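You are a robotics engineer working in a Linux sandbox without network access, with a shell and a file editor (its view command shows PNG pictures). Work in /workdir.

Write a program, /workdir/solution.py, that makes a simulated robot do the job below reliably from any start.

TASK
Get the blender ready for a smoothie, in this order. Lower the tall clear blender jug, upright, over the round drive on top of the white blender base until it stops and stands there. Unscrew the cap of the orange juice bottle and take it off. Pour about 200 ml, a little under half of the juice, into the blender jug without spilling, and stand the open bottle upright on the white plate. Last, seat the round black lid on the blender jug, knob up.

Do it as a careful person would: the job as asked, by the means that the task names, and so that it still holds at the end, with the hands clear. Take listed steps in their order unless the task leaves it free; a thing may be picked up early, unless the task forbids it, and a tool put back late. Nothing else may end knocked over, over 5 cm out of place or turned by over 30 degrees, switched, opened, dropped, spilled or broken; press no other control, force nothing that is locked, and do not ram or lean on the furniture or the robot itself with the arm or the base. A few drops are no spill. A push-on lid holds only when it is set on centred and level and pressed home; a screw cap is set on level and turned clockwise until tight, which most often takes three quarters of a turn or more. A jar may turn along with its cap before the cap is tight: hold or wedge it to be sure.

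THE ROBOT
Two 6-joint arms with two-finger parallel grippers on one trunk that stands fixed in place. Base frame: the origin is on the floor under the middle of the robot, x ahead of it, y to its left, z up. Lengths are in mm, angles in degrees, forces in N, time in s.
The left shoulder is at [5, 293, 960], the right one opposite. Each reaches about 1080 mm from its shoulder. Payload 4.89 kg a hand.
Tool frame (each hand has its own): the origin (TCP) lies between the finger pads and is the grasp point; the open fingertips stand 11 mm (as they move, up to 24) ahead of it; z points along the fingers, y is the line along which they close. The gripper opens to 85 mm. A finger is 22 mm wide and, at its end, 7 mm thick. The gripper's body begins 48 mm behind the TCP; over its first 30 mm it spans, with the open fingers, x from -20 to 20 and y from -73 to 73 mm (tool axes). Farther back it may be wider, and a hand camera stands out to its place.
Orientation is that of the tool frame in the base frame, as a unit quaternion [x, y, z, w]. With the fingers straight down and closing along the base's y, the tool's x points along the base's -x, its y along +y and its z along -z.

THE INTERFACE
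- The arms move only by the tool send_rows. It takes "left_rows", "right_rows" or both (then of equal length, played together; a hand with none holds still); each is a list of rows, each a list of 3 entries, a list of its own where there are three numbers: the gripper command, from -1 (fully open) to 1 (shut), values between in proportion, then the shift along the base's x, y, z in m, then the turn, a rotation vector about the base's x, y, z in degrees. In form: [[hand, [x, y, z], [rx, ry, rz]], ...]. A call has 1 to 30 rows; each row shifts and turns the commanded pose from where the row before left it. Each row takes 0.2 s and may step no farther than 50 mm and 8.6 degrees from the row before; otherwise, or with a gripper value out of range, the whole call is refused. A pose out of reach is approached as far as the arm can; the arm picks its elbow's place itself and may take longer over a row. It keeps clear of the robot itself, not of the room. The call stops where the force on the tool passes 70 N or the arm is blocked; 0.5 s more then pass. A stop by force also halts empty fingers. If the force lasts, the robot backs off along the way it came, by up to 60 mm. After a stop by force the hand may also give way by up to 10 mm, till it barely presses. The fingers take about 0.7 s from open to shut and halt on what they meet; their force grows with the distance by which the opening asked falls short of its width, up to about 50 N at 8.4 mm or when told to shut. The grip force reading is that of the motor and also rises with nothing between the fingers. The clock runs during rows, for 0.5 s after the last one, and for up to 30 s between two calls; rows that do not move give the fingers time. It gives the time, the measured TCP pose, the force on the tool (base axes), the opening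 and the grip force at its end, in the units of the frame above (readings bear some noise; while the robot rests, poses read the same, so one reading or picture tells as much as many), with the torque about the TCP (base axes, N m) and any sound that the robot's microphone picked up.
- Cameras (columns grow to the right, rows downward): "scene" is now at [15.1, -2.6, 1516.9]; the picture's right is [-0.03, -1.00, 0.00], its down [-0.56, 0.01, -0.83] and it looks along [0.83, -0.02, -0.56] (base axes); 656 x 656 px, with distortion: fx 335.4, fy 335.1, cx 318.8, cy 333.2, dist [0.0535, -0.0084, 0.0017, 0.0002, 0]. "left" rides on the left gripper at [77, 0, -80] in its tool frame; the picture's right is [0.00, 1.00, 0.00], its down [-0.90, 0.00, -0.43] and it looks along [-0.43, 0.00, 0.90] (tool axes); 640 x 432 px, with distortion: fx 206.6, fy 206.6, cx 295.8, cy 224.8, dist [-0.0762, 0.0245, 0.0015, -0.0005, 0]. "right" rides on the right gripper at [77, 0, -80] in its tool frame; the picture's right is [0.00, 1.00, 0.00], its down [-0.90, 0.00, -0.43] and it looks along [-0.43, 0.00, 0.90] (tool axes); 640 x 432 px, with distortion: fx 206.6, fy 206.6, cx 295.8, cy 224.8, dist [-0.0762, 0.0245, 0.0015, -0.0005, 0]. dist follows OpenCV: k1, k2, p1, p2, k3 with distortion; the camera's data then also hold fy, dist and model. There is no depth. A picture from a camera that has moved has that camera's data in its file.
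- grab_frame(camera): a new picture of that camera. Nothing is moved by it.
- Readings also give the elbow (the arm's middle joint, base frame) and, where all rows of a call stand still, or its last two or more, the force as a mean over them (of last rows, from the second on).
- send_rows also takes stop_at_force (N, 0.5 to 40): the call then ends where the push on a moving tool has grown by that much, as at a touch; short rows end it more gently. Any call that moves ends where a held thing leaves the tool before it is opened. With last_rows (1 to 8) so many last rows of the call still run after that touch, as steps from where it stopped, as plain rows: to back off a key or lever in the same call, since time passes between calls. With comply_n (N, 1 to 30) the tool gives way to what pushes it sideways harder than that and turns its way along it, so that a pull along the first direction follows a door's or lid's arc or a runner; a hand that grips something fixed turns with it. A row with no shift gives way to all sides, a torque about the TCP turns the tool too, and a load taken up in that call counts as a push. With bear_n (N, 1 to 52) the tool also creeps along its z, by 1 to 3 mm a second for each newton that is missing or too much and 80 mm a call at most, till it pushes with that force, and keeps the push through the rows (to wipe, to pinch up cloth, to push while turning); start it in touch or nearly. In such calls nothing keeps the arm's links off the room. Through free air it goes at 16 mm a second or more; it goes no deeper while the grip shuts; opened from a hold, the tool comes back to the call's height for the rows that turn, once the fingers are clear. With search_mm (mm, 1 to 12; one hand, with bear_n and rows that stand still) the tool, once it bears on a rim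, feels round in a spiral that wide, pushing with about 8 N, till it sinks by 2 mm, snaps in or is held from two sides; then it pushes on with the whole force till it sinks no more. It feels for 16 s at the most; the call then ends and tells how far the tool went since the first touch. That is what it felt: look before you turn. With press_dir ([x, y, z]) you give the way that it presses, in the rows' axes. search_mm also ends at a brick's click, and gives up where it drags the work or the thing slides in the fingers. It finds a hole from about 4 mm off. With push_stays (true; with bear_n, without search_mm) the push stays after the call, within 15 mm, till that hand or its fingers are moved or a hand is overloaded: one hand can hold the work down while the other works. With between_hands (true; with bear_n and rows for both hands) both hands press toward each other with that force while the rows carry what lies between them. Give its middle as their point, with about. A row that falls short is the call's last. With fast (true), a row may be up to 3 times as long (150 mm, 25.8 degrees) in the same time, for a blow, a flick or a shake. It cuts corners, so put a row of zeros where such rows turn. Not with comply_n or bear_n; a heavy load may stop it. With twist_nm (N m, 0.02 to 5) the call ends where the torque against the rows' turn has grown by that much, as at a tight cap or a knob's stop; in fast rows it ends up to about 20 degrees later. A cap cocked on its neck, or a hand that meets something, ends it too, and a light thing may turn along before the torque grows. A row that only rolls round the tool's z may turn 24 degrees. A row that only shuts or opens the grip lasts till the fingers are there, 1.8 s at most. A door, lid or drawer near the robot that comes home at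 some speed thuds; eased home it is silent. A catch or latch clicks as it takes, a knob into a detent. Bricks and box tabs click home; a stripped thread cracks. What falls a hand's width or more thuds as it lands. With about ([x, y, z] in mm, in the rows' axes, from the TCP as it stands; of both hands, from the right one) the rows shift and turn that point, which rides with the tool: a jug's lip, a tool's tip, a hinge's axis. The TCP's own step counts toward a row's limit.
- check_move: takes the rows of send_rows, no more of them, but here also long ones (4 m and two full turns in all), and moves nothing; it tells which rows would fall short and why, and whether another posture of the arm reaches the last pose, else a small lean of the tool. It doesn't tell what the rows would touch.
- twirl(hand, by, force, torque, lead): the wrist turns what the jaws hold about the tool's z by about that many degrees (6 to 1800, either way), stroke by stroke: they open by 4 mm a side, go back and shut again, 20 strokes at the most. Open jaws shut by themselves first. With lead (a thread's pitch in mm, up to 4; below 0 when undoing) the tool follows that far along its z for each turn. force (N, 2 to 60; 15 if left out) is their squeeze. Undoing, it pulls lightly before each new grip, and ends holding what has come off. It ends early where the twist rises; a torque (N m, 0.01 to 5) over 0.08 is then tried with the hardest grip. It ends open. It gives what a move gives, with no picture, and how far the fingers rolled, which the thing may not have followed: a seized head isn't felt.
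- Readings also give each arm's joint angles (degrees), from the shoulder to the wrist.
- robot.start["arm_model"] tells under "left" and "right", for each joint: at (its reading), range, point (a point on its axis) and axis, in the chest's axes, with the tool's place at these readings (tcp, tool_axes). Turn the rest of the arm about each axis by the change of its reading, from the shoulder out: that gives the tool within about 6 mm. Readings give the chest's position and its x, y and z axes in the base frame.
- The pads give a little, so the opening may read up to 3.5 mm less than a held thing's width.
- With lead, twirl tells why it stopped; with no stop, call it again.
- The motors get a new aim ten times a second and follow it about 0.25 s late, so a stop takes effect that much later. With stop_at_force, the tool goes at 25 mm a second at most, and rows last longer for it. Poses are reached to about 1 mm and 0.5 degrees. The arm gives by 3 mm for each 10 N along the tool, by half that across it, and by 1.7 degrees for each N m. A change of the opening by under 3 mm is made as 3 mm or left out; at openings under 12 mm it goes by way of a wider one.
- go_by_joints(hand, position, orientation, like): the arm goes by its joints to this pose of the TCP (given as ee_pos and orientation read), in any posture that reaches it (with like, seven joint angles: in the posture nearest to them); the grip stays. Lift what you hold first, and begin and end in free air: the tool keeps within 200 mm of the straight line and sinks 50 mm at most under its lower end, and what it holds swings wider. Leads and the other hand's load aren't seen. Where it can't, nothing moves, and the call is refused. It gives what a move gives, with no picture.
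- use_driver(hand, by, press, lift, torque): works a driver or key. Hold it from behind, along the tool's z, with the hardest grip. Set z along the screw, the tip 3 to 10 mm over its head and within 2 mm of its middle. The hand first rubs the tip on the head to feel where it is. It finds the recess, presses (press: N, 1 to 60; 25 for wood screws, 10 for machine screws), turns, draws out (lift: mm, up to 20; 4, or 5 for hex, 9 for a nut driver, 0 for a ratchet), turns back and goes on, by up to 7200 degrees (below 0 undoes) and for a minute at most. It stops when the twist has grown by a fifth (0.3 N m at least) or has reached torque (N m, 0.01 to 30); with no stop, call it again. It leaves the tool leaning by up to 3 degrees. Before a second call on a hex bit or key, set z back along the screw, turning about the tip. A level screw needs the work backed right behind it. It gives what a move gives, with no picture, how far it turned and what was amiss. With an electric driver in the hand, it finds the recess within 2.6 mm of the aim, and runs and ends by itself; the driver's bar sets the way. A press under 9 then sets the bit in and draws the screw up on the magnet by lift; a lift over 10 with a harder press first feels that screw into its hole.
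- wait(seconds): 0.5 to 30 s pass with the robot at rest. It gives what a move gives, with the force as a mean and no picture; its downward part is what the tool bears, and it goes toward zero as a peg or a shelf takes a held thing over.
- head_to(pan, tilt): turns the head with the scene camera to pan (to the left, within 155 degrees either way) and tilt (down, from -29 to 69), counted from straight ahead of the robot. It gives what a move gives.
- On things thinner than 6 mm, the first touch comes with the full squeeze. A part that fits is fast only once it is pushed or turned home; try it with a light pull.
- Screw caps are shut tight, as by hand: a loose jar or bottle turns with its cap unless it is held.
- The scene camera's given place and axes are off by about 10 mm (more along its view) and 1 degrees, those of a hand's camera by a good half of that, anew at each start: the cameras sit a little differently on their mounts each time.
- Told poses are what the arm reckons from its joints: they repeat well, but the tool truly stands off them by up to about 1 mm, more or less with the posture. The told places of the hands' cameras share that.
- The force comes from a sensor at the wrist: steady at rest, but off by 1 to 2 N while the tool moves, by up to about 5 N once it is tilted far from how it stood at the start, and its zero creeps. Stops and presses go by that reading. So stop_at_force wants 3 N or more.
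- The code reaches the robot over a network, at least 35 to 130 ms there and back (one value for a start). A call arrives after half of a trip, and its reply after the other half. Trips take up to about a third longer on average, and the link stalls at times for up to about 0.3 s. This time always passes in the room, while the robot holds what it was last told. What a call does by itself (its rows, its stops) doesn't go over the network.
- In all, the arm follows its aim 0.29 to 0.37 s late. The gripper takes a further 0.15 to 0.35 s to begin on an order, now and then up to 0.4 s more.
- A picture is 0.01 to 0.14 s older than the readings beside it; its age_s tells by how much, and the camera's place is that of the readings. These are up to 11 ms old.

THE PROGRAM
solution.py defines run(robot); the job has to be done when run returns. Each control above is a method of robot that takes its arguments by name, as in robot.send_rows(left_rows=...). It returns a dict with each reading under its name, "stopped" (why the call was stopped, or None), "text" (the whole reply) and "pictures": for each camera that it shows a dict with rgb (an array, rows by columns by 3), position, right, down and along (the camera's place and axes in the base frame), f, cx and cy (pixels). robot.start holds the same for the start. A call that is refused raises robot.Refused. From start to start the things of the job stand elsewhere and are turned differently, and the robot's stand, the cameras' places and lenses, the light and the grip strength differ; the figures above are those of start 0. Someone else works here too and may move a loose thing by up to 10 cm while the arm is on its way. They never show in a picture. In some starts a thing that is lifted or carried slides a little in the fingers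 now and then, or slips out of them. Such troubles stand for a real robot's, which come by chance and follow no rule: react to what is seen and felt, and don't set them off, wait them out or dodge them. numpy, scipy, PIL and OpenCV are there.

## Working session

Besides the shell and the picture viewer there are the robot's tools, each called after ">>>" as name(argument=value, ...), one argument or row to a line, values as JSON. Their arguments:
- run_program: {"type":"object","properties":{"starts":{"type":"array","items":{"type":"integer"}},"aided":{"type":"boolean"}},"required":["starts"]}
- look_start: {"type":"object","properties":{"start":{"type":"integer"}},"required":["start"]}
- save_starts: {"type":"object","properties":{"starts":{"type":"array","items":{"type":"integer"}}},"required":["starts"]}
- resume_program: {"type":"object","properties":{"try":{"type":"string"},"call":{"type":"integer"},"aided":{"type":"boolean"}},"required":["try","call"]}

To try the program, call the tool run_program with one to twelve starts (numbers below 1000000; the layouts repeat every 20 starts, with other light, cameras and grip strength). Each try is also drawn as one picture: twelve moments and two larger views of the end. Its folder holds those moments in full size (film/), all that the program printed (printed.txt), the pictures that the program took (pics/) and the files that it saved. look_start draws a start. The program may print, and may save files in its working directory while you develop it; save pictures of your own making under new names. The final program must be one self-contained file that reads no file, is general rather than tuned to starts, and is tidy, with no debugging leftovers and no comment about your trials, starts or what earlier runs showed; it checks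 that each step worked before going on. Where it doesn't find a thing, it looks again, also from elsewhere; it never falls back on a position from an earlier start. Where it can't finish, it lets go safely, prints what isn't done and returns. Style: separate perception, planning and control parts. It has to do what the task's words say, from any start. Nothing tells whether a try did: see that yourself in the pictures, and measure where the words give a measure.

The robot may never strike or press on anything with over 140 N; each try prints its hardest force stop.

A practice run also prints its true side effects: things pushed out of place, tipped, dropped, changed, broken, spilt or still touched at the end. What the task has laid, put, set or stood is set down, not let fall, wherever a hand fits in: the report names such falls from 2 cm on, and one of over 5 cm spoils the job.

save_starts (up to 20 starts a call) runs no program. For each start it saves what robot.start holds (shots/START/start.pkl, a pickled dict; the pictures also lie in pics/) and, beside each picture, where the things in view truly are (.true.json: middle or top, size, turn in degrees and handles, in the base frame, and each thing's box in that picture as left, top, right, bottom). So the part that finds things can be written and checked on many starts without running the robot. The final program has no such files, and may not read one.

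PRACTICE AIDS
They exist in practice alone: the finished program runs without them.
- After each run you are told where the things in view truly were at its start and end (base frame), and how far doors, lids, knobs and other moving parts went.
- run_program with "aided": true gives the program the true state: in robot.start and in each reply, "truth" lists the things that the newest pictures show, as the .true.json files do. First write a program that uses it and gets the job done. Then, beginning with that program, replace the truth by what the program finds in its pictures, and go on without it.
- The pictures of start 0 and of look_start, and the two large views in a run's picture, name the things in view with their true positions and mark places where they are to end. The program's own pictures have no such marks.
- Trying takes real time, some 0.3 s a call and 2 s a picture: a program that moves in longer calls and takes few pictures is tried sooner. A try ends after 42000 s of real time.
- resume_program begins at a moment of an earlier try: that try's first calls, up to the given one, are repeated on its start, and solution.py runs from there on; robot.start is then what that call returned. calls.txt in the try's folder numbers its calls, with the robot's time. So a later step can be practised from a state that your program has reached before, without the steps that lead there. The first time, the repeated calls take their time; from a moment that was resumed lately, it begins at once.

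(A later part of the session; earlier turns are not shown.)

>>> run_program(
  starts=[4,8,14,23,9,11,13,0,1,6,15,19],
  aided=true,
)

```text
start 4: the program ran to its end; ended at 220 s after 141 calls; force stops 0; side effects: none; picture: runs/022_start4/film.png
truly, at the start (base frame, mm): blender jug middle [580.0, 145.0, 1033.0], turned 90.0 degrees; blender middle [884.0, 95.0, 1005.0], turned -92.0 degrees; orange juice bottle middle [564.0, -41.0, 1029.0], turned -162.0 degrees; side plate middle [577.0, -352.0, 940.0], turned 5.0 degrees; blender lid middle [542.0, 421.0, 949.0], turned 94.0 degrees; lid middle [564.0, -41.0, 1123.0], turned -162.0 degrees
truly, at the end (base frame, mm): blender jug middle [893.0, 118.0, 1183.0], turned 70.0 degrees; blender middle [884.0, 95.0, 1005.0], turned -92.0 degrees; orange juice bottle middle [564.0, -41.0, 1029.0], turned -162.0 degrees; side plate middle [577.0, -352.0, 940.0], turned 5.0 degrees; blender lid middle [881.0, 95.0, 1292.0], turned 44.0 degrees; lid middle [564.0, -41.0, 1123.0], turned -162.0 degrees; sandwich press switch middle [669.0, 260.0, 958.0], turned to -7.0 degrees (shut -7.0, open 7.0); cereal beaker middle [560.0, 570.0, 985.0], turned 90.0 degrees; bread bin lid middle [785.0, -370.0, 1046.0], turned to -0.0 degrees (shut 0.0, open 78.0); sandwich press plate middle [783.0, 370.0, 1023.0], turned to -0.0 degrees (shut 0.0, open 100.0)
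truly, parts that move: sandwich press plate turns from 0 (shut) to 100 (open) degrees: -0 at the start, -0 to -0 on the way, -0 at the end; bread bin lid turns from 0 (shut) to 78 (open) degrees: -0 at the start, -0 to -0 on the way, -0 at the end; sandwich press switch turns from -7 (shut) to 7 (open) degrees: -7 at the start, -7 to -7 on the way, -7 at the end; blender speed dial turns from 0 (shut) to 120 (open) degrees: 0 at the start, 0 to 0 on the way, 0 at the end; blender drive turns from 0 (shut) to 180 (open) degrees: 0 at the start, 0 to 0 on the way, 0 at the end; air fryer timer dial turns from 0 (shut) to 270 (open) degrees: 0 at the start, 0 to 0 on the way, 0 at the end; air fryer basket slides from 0 (shut) to 195 (open) mm: 0 at the start, 0 to 0 on the way, 0 at the end; air fryer temperature dial turns from 0 (shut) to 270 (open) degrees: 0 at the start, 0 to 0 on the way, 0 at the end
Trying again: the lid slipped out of the left hand.
The blender is ready.

start 8: the program ran to its end; ended at 188 s after 119 calls; force stops 0; side effects: none; picture: runs/022_start8/film.png
truly, at the start (base frame, mm): blender jug middle [530.0, 95.0, 1033.0], turned 90.0 degrees; blender middle [720.0, -70.0, 1005.0], turned -90.0 degrees; orange juice bottle middle [511.0, -107.0, 1029.0], turned 176.0 degrees; side plate middle [501.0, -475.0, 940.0], turned 98.0 degrees; blender lid middle [505.0, 364.0, 949.0], turned -136.0 degrees; lid middle [511.0, -107.0, 1123.0], turned 176.0 degrees; blender speed dial middle [627.0, -70.0, 1015.0], turned to 0.0 degrees (shut 0.0, open 120.0)
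truly, at the end (base frame, mm): blender jug middle [734.0, -51.0, 1183.0], turned 55.0 degrees; blender middle [720.0, -70.0, 1005.0], turned -90.0 degrees; orange juice bottle middle [511.0, -107.0, 1029.0], turned 176.0 degrees; side plate middle [501.0, -475.0, 940.0], turned 98.0 degrees; blender lid middle [718.0, -72.0, 1292.0], turned 159.0 degrees; lid middle [511.0, -107.0, 1123.0], turned 176.0 degrees; air fryer timer dial middle [568.0, 675.0, 1160.0], turned to 0.0 degrees (shut 0.0, open 270.0); cereal beaker middle [510.0, 520.0, 985.0], turned 90.0 degrees; blender speed dial middle [627.0, -70.0, 1015.0], turned to 0.0 degrees (shut 0.0, open 120.0); sandwich press switch middle [619.0, 210.0, 958.0], turned to -7.0 degrees (shut -7.0, open 7.0); sandwich press plate middle [733.0, 320.0, 1023.0], turned to -0.0 degrees (shut 0.0, open 100.0)
truly, parts that move: blender speed dial turns from 0 (shut) to 120 (open) degrees: 0 at the start, 0 to 0 on the way, 0 at the end; air fryer timer dial turns from 0 (shut) to 270 (open) degrees: 0 at the start, 0 to 0 on the way, 0 at the end; blender drive turns from 0 (shut) to 180 (open) degrees: 0 at the start, 0 to 0 on the way, -0 at the end; bread bin lid turns from 0 (shut) to 78 (open) degrees: -0 at the start, -0 to -0 on the way, -0 at the end; sandwich press switch turns from -7 (shut) to 7 (open) degrees: -7 at the start, -7 to -7 on the way, -7 at the end; sandwich press plate turns from 0 (shut) to 100 (open) degrees: -0 at the start, -0 to -0 on the way, -0 at the end; air fryer basket slides from 0 (shut) to 195 (open) mm: 0 at the start, 0 to 0 on the way, 0 at the end; air fryer temperature dial turns from 0 (shut) to 270 (open) degrees: 0 at the start, 0 to 0 on the way, 0 at the end
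The blender is ready.

start 14: the program ran to its end; ended at 185 s after 119 calls; force stops 0; side effects: none; picture: runs/022_start14/film.png
truly, at the start (base frame, mm): blender jug middle [561.0, 127.0, 1033.0], turned -72.0 degrees; blender middle [770.0, -20.0, 1005.0], turned -90.0 degrees; orange juice bottle middle [588.0, -80.0, 1029.0], turned -123.0 degrees; side plate middle [577.0, -319.0, 940.0], turned 4.0 degrees; blender lid middle [557.0, 401.0, 949.0], turned -136.0 degrees; lid middle [588.0, -80.0, 1123.0], turned -123.0 degrees
truly, at the end (base frame, mm): blender jug middle [790.0, -34.0, 1183.0], turned -36.0 degrees; blender middle [770.0, -20.0, 1005.0], turned -90.0 degrees; orange juice bottle middle [588.0, -80.0, 1029.0], turned -123.0 degrees; side plate middle [577.0, -319.0, 940.0], turned 4.0 degrees; blender lid middle [769.0, -20.0, 1292.0], turned 174.0 degrees; lid middle [588.0, -80.0, 1123.0], turned -123.0 degrees; sandwich press switch middle [669.0, 260.0, 958.0], turned to -7.0 degrees (shut -7.0, open 7.0); cereal beaker middle [560.0, 570.0, 985.0], turned 90.0 degrees; bread bin lid middle [785.0, -370.0, 1046.0], turned to -0.0 degrees (shut 0.0, open 78.0); sandwich press plate middle [783.0, 370.0, 1023.0], turned to -0.0 degrees (shut 0.0, open 100.0)
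truly, parts that move: sandwich press plate turns from 0 (shut) to 100 (open) degrees: -0 at the start, -0 to -0 on the way, -0 at the end; blender drive turns from 0 (shut) to 180 (open) degrees: 0 at the start, 0 to 0 on the way, -0 at the end; bread bin lid turns from 0 (shut) to 78 (open) degrees: -0 at the start, -0 to -0 on the way, -0 at the end; blender speed dial turns from 0 (shut) to 120 (open) degrees: 0 at the start, 0 to 0 on the way, 0 at the end; sandwich press switch turns from -7 (shut) to 7 (open) degrees: -7 at the start, -7 to -7 on the way, -7 at the end; air fryer timer dial turns from 0 (shut) to 270 (open) degrees: 0 at the start, 0 to 0 on the way, 0 at the end; air fryer basket slides from 0 (shut) to 195 (open) mm: 0 at the start, 0 to 0 on the way, 0 at the end; air fryer temperature dial turns from 0 (shut) to 270 (open) degrees: 0 at the start, 0 to 0 on the way, 0 at the end
The blender is ready.

start 23: the program ran to its end; ended at 196 s after 119 calls; force stops 0; side effects: none; picture: runs/022_start23/film.png
truly, at the start (base frame, mm): blender jug middle [609.0, 146.0, 1033.0], turned -114.0 degrees; blender middle [820.0, -20.0, 1005.0], turned -90.0 degrees; orange juice bottle middle [612.0, -45.0, 1029.0], turned 109.0 degrees; side plate middle [615.0, -368.0, 940.0], turned -82.0 degrees; blender lid middle [597.0, 391.0, 949.0], turned 65.0 degrees; lid middle [612.0, -45.0, 1123.0], turned 109.0 degrees
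truly, at the end (base frame, mm): blender jug middle [798.0, -12.0, 1183.0], turned 160.0 degrees; blender middle [820.0, -20.0, 1005.0], turned -90.0 degrees; orange juice bottle middle [612.0, -45.0, 1029.0], turned 109.0 degrees; side plate middle [615.0, -368.0, 940.0], turned -82.0 degrees; blender lid middle [821.0, -22.0, 1292.0], turned -16.0 degrees; lid middle [612.0, -45.0, 1123.0], turned 109.0 degrees; sandwich press switch middle [719.0, 260.0, 958.0], turned to -7.0 degrees (shut -7.0, open 7.0); cereal beaker middle [610.0, 570.0, 985.0], turned 90.0 degrees; bread bin lid middle [835.0, -370.0, 1046.0], turned to -0.0 degrees (shut 0.0, open 78.0); sandwich press plate middle [833.0, 370.0, 1023.0], turned to -0.0 degrees (shut 0.0, open 100.0)
truly, parts that move: sandwich press switch turns from -7 (shut) to 7 (open) degrees: -7 at the start, -7 to -7 on the way, -7 at the end; blender drive turns from 0 (shut) to 180 (open) degrees: 0 at the start, 0 to 0 on the way, 0 at the end; bread bin lid turns from 0 (shut) to 78 (open) degrees: -0 at the start, -0 to -0 on the way, -0 at the end; blender speed dial turns from 0 (shut) to 120 (open) degrees: 0 at the start, 0 to 0 on the way, 0 at the end; sandwich press plate turns from 0 (shut) to 100 (open) degrees: -0 at the start, -0 to -0 on the way, -0 at the end; air fryer timer dial turns from 0 (shut) to 270 (open) degrees: 0 at the start, 0 to 0 on the way, 0 at the end; air fryer basket slides from 0 (shut) to 195 (open) mm: 0 at the start, 0 to 0 on the way, 0 at the end
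The blender is ready.

start 9: the program ran to its end; ended at 207 s after 134 calls; force stops 0; side effects: none; picture: runs/022_start9/film.png
truly, at the start (base frame, mm): blender jug middle [512.0, 49.0, 1033.0], turned 7.0 degrees; blender middle [720.0, -101.0, 1005.0], turned -96.0 degrees; orange juice bottle middle [460.0, -98.0, 1029.0], turned 6.0 degrees; side plate middle [541.0, -390.0, 940.0], turned -92.0 degrees; blender lid middle [501.0, 325.0, 949.0], turned -70.0 degrees; lid middle [460.0, -98.0, 1123.0], turned 6.0 degrees
truly, at the end (base frame, mm): blender jug middle [743.0, -95.0, 1183.0], turned 17.0 degrees; blender middle [720.0, -101.0, 1005.0], turned -96.0 degrees; orange juice bottle middle [460.0, -98.0, 1029.0], turned 6.0 degrees; side plate middle [541.0, -390.0, 940.0], turned -92.0 degrees; blender lid middle [718.0, -102.0, 1292.0], turned -103.0 degrees; lid middle [460.0, -98.0, 1123.0], turned 6.0 degrees; air fryer timer dial middle [568.0, 675.0, 1160.0], turned to 0.0 degrees (shut 0.0, open 270.0); cereal beaker middle [510.0, 520.0, 985.0], turned 90.0 degrees; blender speed dial middle [628.0, -91.0, 1015.0], turned to 0.0 degrees (shut 0.0, open 120.0); sandwich press switch middle [619.0, 210.0, 958.0], turned to -7.0 degrees (shut -7.0, open 7.0); sandwich press plate middle [733.0, 320.0, 1023.0], turned to -0.0 degrees (shut 0.0, open 100.0)
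truly, parts that move: air fryer timer dial turns from 0 (shut) to 270 (open) degrees: 0 at the start, 0 to 0 on the way, 0 at the end; sandwich press switch turns from -7 (shut) to 7 (open) degrees: -7 at the start, -7 to -7 on the way, -7 at the end; sandwich press plate turns from 0 (shut) to 100 (open) degrees: -0 at the start, -0 to -0 on the way, -0 at the end; blender drive turns from 0 (shut) to 180 (open) degrees: 0 at the start, 0 to 0 on the way, -0 at the end; blender speed dial turns from 0 (shut) to 120 (open) degrees: 0 at the start, 0 to 0 on the way, 0 at the end; bread bin lid turns from 0 (shut) to 78 (open) degrees: -0 at the start, -0 to -0 on the way, -0 at the end; air fryer basket slides from 0 (shut) to 195 (open) mm: 0 at the start, 0 to 0 on the way, 0 at the end
Trying again: the lid is not where it was.
The blender is ready.

start 11: the program ran to its end; ended at 192 s after 119 calls; force stops 0; side effects: none; picture: runs/022_start11/film.png
truly, at the start (base frame, mm): blender jug middle [565.0, 48.0, 1033.0], turned -8.0 degrees; blender middle [770.0, -20.0, 1005.0], turned -90.0 degrees; orange juice bottle middle [535.0, -111.0, 1029.0], turned 27.0 degrees; side plate middle [562.0, -354.0, 940.0], turned -104.0 degrees; blender lid middle [536.0, 328.0, 949.0], turned -81.0 degrees; lid middle [535.0, -111.0, 1123.0], turned 27.0 degrees
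truly, at the end (base frame, mm): blender jug middle [792.0, -33.0, 1183.0], turned -28.0 degrees; blender middle [770.0, -20.0, 1005.0], turned -90.0 degrees; orange juice bottle middle [535.0, -111.0, 1029.0], turned 27.0 degrees; side plate middle [562.0, -354.0, 940.0], turned -104.0 degrees; blender lid middle [770.0, -21.0, 1292.0], turned -146.0 degrees; lid middle [535.0, -111.0, 1123.0], turned 27.0 degrees; sandwich press switch middle [669.0, 260.0, 958.0], turned to -7.0 degrees (shut -7.0, open 7.0); cereal beaker middle [560.0, 570.0, 985.0], turned 90.0 degrees; bread bin lid middle [785.0, -370.0, 1046.0], turned to -0.0 degrees (shut 0.0, open 78.0); sandwich press plate middle [783.0, 370.0, 1023.0], turned to -0.0 degrees (shut 0.0, open 100.0)
truly, parts that move: sandwich press switch turns from -7 (shut) to 7 (open) degrees: -7 at the start, -7 to -7 on the way, -7 at the end; blender drive turns from 0 (shut) to 180 (open) degrees: 0 at the start, 0 to 0 on the way, -0 at the end; bread bin lid turns from 0 (shut) to 78 (open) degrees: -0 at the start, -0 to -0 on the way, -0 at the end; blender speed dial turns from 0 (shut) to 120 (open) degrees: 0 at the start, 0 to 0 on the way, 0 at the end; sandwich press plate turns from 0 (shut) to 100 (open) degrees: -0 at the start, -0 to -0 on the way, -0 at the end; air fryer timer dial turns from 0 (shut) to 270 (open) degrees: 0 at the start, 0 to 0 on the way, 0 at the end
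The blender is ready.

start 13: the program ran to its end; ended at 191 s after 119 calls; force stops 0; side effects: none; picture: runs/022_start13/film.png
truly, at the start (base frame, mm): blender jug middle [580.0, 95.0, 1033.0], turned 90.0 degrees; blender middle [766.0, 9.0, 1005.0], turned -101.0 degrees; orange juice bottle middle [514.0, -62.0, 1029.0], turned 73.0 degrees; side plate middle [575.0, -374.0, 940.0], turned -112.0 degrees; blender lid middle [560.0, 275.0, 949.0], turned 90.0 degrees; lid middle [514.0, -62.0, 1123.0], turned 73.0 degrees
truly, at the end (base frame, mm): blender jug middle [753.0, 27.0, 1183.0], turned 128.0 degrees; blender middle [766.0, 9.0, 1005.0], turned -101.0 degrees; orange juice bottle middle [514.0, -62.0, 1029.0], turned 73.0 degrees; side plate middle [575.0, -374.0, 940.0], turned -112.0 degrees; blender lid middle [767.0, 7.0, 1292.0], turned 55.0 degrees; lid middle [514.0, -62.0, 1123.0], turned 73.0 degrees; air fryer timer dial middle [618.0, 675.0, 1160.0], turned to 0.0 degrees (shut 0.0, open 270.0); cereal beaker middle [560.0, 520.0, 985.0], turned 90.0 degrees; sandwich press switch middle [669.0, 210.0, 958.0], turned to -7.0 degrees (shut -7.0, open 7.0); sandwich press plate middle [783.0, 320.0, 1023.0], turned to -0.0 degrees (shut 0.0, open 100.0)
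truly, parts that move: air fryer timer dial turns from 0 (shut) to 270 (open) degrees: 0 at the start, 0 to 0 on the way, 0 at the end; sandwich press plate turns from 0 (shut) to 100 (open) degrees: -0 at the start, -0 to -0 on the way, -0 at the end; blender drive turns from 0 (shut) to 180 (open) degrees: 0 at the start, 0 to 0 on the way, -0 at the end; bread bin lid turns from 0 (shut) to 78 (open) degrees: -0 at the start, -0 to -0 on the way, -0 at the end; blender speed dial turns from 0 (shut) to 120 (open) degrees: 0 at the start, 0 to 0 on the way, 0 at the end; sandwich press switch turns from -7 (shut) to 7 (open) degrees: -7 at the start, -7 to -7 on the way, -7 at the end
The blender is ready.

start 0: the program ran to its end; ended at 187 s after 119 calls; force stops 0; side effects: none; picture: runs/022_start0/film.png
truly, at the start (base frame, mm): blender jug middle [523.0, 62.0, 1033.0], turned 92.0 degrees; blender middle [853.0, 101.0, 1005.0], turned -81.0 degrees; orange juice bottle middle [509.0, -180.0, 1029.0], turned -76.0 degrees; side plate middle [582.0, -455.0, 940.0], turned 169.0 degrees; blender lid middle [544.0, 395.0, 949.0], turned 156.0 degrees; lid middle [509.0, -180.0, 1123.0], turned -77.0 degrees
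truly, at the end (base frame, mm): blender jug middle [861.0, 123.0, 1183.0], turned 72.0 degrees; blender middle [853.0, 101.0, 1005.0], turned -81.0 degrees; orange juice bottle middle [509.0, -180.0, 1029.0], turned -76.0 degrees; side plate middle [582.0, -455.0, 940.0], turned 169.0 degrees; blender lid middle [854.0, 99.0, 1292.0], turned 106.0 degrees; lid middle [509.0, -180.0, 1123.0], turned -77.0 degrees; sandwich press switch middle [669.0, 260.0, 958.0], turned to -7.0 degrees (shut -7.0, open 7.0); cereal beaker middle [560.0, 570.0, 985.0], turned 90.0 degrees; bread bin lid middle [785.0, -370.0, 1046.0], turned to -0.0 degrees (shut 0.0, open 78.0); sandwich press plate middle [783.0, 370.0, 1023.0], turned to -0.0 degrees (shut 0.0, open 100.0)
truly, parts that move: sandwich press switch turns from -7 (shut) to 7 (open) degrees: -7 at the start, -7 to -7 on the way, -7 at the end; bread bin lid turns from 0 (shut) to 78 (open) degrees: -0 at the start, -0 to -0 on the way, -0 at the end; blender speed dial turns from 0 (shut) to 120 (open) degrees: 0 at the start, 0 to 0 on the way, 0 at the end; blender drive turns from 0 (shut) to 180 (open) degrees: 0 at the start, 0 to 0 on the way, -0 at the end; sandwich press plate turns from 0 (shut) to 100 (open) degrees: -0 at the start, -0 to -0 on the way, -0 at the end; air fryer timer dial turns from 0 (shut) to 270 (open) degrees: 0 at the start, 0 to 0 on the way, 0 at the end; air fryer basket slides from 0 (shut) to 195 (open) mm: 0 at the start, 0 to 0 on the way, 0 at the end
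The blender is ready.

start 1: the program ran to its end; ended at 185 s after 119 calls; force stops 0; side effects: none; picture: runs/022_start1/film.png
truly, at the start (base frame, mm): blender jug middle [578.0, 99.0, 1033.0], turned 84.0 degrees; blender middle [770.0, -20.0, 1005.0], turned -90.0 degrees; orange juice bottle middle [539.0, -70.0, 1029.0], turned -109.0 degrees; side plate middle [557.0, -381.0, 940.0], turned 80.0 degrees; blender lid middle [541.0, 410.0, 949.0], turned -113.0 degrees; lid middle [539.0, -70.0, 1123.0], turned -109.0 degrees
truly, at the end (base frame, mm): blender jug middle [773.0, 3.0, 1183.0], turned 85.0 degrees; blender middle [770.0, -20.0, 1005.0], turned -90.0 degrees; orange juice bottle middle [539.0, -70.0, 1029.0], turned -109.0 degrees; side plate middle [557.0, -381.0, 940.0], turned 80.0 degrees; blender lid middle [771.0, -23.0, 1292.0], turned -179.0 degrees; lid middle [539.0, -70.0, 1123.0], turned -109.0 degrees; sandwich press switch middle [669.0, 260.0, 958.0], turned to -7.0 degrees (shut -7.0, open 7.0); cereal beaker middle [560.0, 570.0, 985.0], turned 90.0 degrees; bread bin lid middle [785.0, -370.0, 1046.0], turned to -0.0 degrees (shut 0.0, open 78.0); sandwich press plate middle [783.0, 370.0, 1023.0], turned to -0.0 degrees (shut 0.0, open 100.0)
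truly, parts that move: sandwich press switch turns from -7 (shut) to 7 (open) degrees: -7 at the start, -7 to -7 on the way, -7 at the end; sandwich press plate turns from 0 (shut) to 100 (open) degrees: -0 at the start, -0 to -0 on the way, -0 at the end; blender drive turns from 0 (shut) to 180 (open) degrees: 0 at the start, 0 to 0 on the way, -0 at the end; bread bin lid turns from 0 (shut) to 78 (open) degrees: -0 at the start, -0 to -0 on the way, -0 at the end; blender speed dial turns from 0 (shut) to 120 (open) degrees: 0 at the start, 0 to 0 on the way, 0 at the end; air fryer timer dial turns from 0 (shut) to 270 (open) degrees: 0 at the start, 0 to 0 on the way, 0 at the end; air fryer basket slides from 0 (shut) to 195 (open) mm: 0 at the start, 0 to 0 on the way, 0 at the end
The blender is ready.

start 6: the program ran to its end; ended at 210 s after 133 calls; force stops 0; side effects: none; picture: runs/022_start6/film.png
truly, at the start (base frame, mm): blender jug middle [545.0, 68.0, 1033.0], turned -85.0 degrees; blender middle [770.0, -20.0, 1005.0], turned -90.0 degrees; orange juice bottle middle [531.0, -121.0, 1029.0], turned 144.0 degrees; side plate middle [565.0, -318.0, 940.0], turned 94.0 degrees; blender lid middle [545.0, 372.0, 949.0], turned 131.0 degrees; lid middle [531.0, -121.0, 1123.0], turned 143.0 degrees
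truly, at the end (base frame, mm): blender jug middle [783.0, -42.0, 1183.0], turned -61.0 degrees; blender middle [770.0, -20.0, 1005.0], turned -90.0 degrees; orange juice bottle middle [531.0, -121.0, 1029.0], turned 144.0 degrees; side plate middle [565.0, -318.0, 940.0], turned 94.0 degrees; blender lid middle [771.0, -20.0, 1292.0], turned 95.0 degrees; lid middle [531.0, -121.0, 1123.0], turned 143.0 degrees; sandwich press switch middle [669.0, 260.0, 958.0], turned to -7.0 degrees (shut -7.0, open 7.0); cereal beaker middle [560.0, 570.0, 985.0], turned 90.0 degrees; bread bin lid middle [785.0, -370.0, 1046.0], turned to -0.0 degrees (shut 0.0, open 78.0); sandwich press plate middle [783.0, 370.0, 1023.0], turned to -0.0 degrees (shut 0.0, open 100.0)
truly, parts that move: sandwich press switch turns from -7 (shut) to 7 (open) degrees: -7 at the start, -7 to -7 on the way, -7 at the end; sandwich press plate turns from 0 (shut) to 100 (open) degrees: -0 at the start, -0 to -0 on the way, -0 at the end; blender drive turns from 0 (shut) to 180 (open) degrees: 0 at the start, 0 to 0 on the way, -0 at the end; bread bin lid turns from 0 (shut) to 78 (open) degrees: -0 at the start, -0 to -0 on the way, -0 at the end; blender speed dial turns from 0 (shut) to 120 (open) degrees: 0 at the start, 0 to 0 on the way, 0 at the end; air fryer timer dial turns from 0 (shut) to 270 (open) degrees: 0 at the start, 0 to 0 on the way, 0 at the end; air fryer basket slides from 0 (shut) to 195 (open) mm: 0 at the start, 0 to 0 on the way, 0 at the end
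Trying again: the lid is not where it was.
The blender is ready.

start 15: the program ran to its end; ended at 188 s after 119 calls; force stops 0; side effects: none; picture: runs/022_start15/film.png
truly, at the start (base frame, mm): blender jug middle [582.0, 181.0, 1033.0], turned 85.0 degrees; blender middle [770.0, -20.0, 1005.0], turned -90.0 degrees; orange juice bottle middle [572.0, -138.0, 1029.0], turned -19.0 degrees; side plate middle [589.0, -410.0, 940.0], turned 87.0 degrees; blender lid middle [538.0, 437.0, 949.0], turned -90.0 degrees; lid middle [572.0, -138.0, 1123.0], turned -19.0 degrees
truly, at the end (base frame, mm): blender jug middle [787.0, -1.0, 1183.0], turned 51.0 degrees; blender middle [770.0, -20.0, 1005.0], turned -90.0 degrees; orange juice bottle middle [572.0, -138.0, 1029.0], turned -19.0 degrees; side plate middle [589.0, -410.0, 940.0], turned 87.0 degrees; blender lid middle [770.0, -21.0, 1292.0], turned -155.0 degrees; lid middle [572.0, -138.0, 1123.0], turned -19.0 degrees; sandwich press switch middle [669.0, 260.0, 958.0], turned to -7.0 degrees (shut -7.0, open 7.0); cereal beaker middle [560.0, 570.0, 985.0], turned 90.0 degrees; bread bin lid middle [785.0, -370.0, 1046.0], turned to -0.0 degrees (shut 0.0, open 78.0); sandwich press plate middle [783.0, 370.0, 1023.0], turned to -0.0 degrees (shut 0.0, open 100.0)
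truly, parts that move: sandwich press plate turns from 0 (shut) to 100 (open) degrees: -0 at the start, -0 to -0 on the way, -0 at the end; blender drive turns from 0 (shut) to 180 (open) degrees: 0 at the start, 0 to 0 on the way, -0 at the end; bread bin lid turns from 0 (shut) to 78 (open) degrees: -0 at the start, -0 to -0 on the way, -0 at the end; blender speed dial turns from 0 (shut) to 120 (open) degrees: 0 at the start, 0 to 0 on the way, 0 at the end; sandwich press switch turns from -7 (shut) to 7 (open) degrees: -7 at the start, -7 to -7 on the way, -7 at the end; air fryer timer dial turns from 0 (shut) to 270 (open) degrees: 0 at the start, 0 to 0 on the way, 0 at the end; air fryer basket slides from 0 (shut) to 195 (open) mm: 0 at the start, 0 to 0 on the way, 0 at the end; air fryer temperature dial turns from 0 (shut) to 270 (open) degrees: 0 at the start, 0 to 0 on the way, 0 at the end
The blender is ready.

start 19: the program ran to its end; ended at 188 s after 119 calls; force stops 0; side effects: none; picture: runs/022_start19/film.png
truly, at the start (base frame, mm): blender jug middle [591.0, 124.0, 1033.0], turned 95.0 degrees; blender middle [814.0, -71.0, 1005.0], turned -99.0 degrees; orange juice bottle middle [612.0, -63.0, 1029.0], turned -73.0 degrees; side plate middle [639.0, -347.0, 940.0], turned -10.0 degrees; blender lid middle [610.0, 366.0, 949.0], turned -95.0 degrees; lid middle [612.0, -63.0, 1123.0], turned -73.0 degrees
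truly, at the end (base frame, mm): blender jug middle [831.0, -55.0, 1183.0], turned 45.0 degrees; blender middle [814.0, -71.0, 1005.0], turned -99.0 degrees; orange juice bottle middle [612.0, -63.0, 1029.0], turned -73.0 degrees; side plate middle [639.0, -347.0, 940.0], turned -10.0 degrees; blender lid middle [813.0, -73.0, 1292.0], turned -145.0 degrees; lid middle [612.0, -63.0, 1123.0], turned -73.0 degrees; blender speed dial middle [722.0, -57.0, 1015.0], turned to 0.0 degrees (shut 0.0, open 120.0); sandwich press switch middle [719.0, 260.0, 958.0], turned to -7.0 degrees (shut -7.0, open 7.0); cereal beaker middle [610.0, 570.0, 985.0], turned 90.0 degrees; bread bin lid middle [835.0, -370.0, 1046.0], turned to -0.0 degrees (shut 0.0, open 78.0); sandwich press plate middle [833.0, 370.0, 1023.0], turned to -0.0 degrees (shut 0.0, open 100.0)
truly, parts that move: blender drive turns from 0 (shut) to 180 (open) degrees: 0 at the start, 0 to 0 on the way, -0 at the end; blender speed dial turns from 0 (shut) to 120 (open) degrees: 0 at the start, 0 to 0 on the way, 0 at the end; bread bin lid turns from 0 (shut) to 78 (open) degrees: -0 at the start, -0 to -0 on the way, -0 at the end; sandwich press switch turns from -7 (shut) to 7 (open) degrees: -7 at the start, -7 to -7 on the way, -7 at the end; sandwich press plate turns from 0 (shut) to 100 (open) degrees: -0 at the start, -0 to -0 on the way, -0 at the end; air fryer timer dial turns from 0 (shut) to 270 (open) degrees: 0 at the start, 0 to 0 on the way, 0 at the end; air fryer basket slides from 0 (shut) to 195 (open) mm: 0 at the start, 0 to 0 on the way, 0 at the end
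The blender is ready.
```

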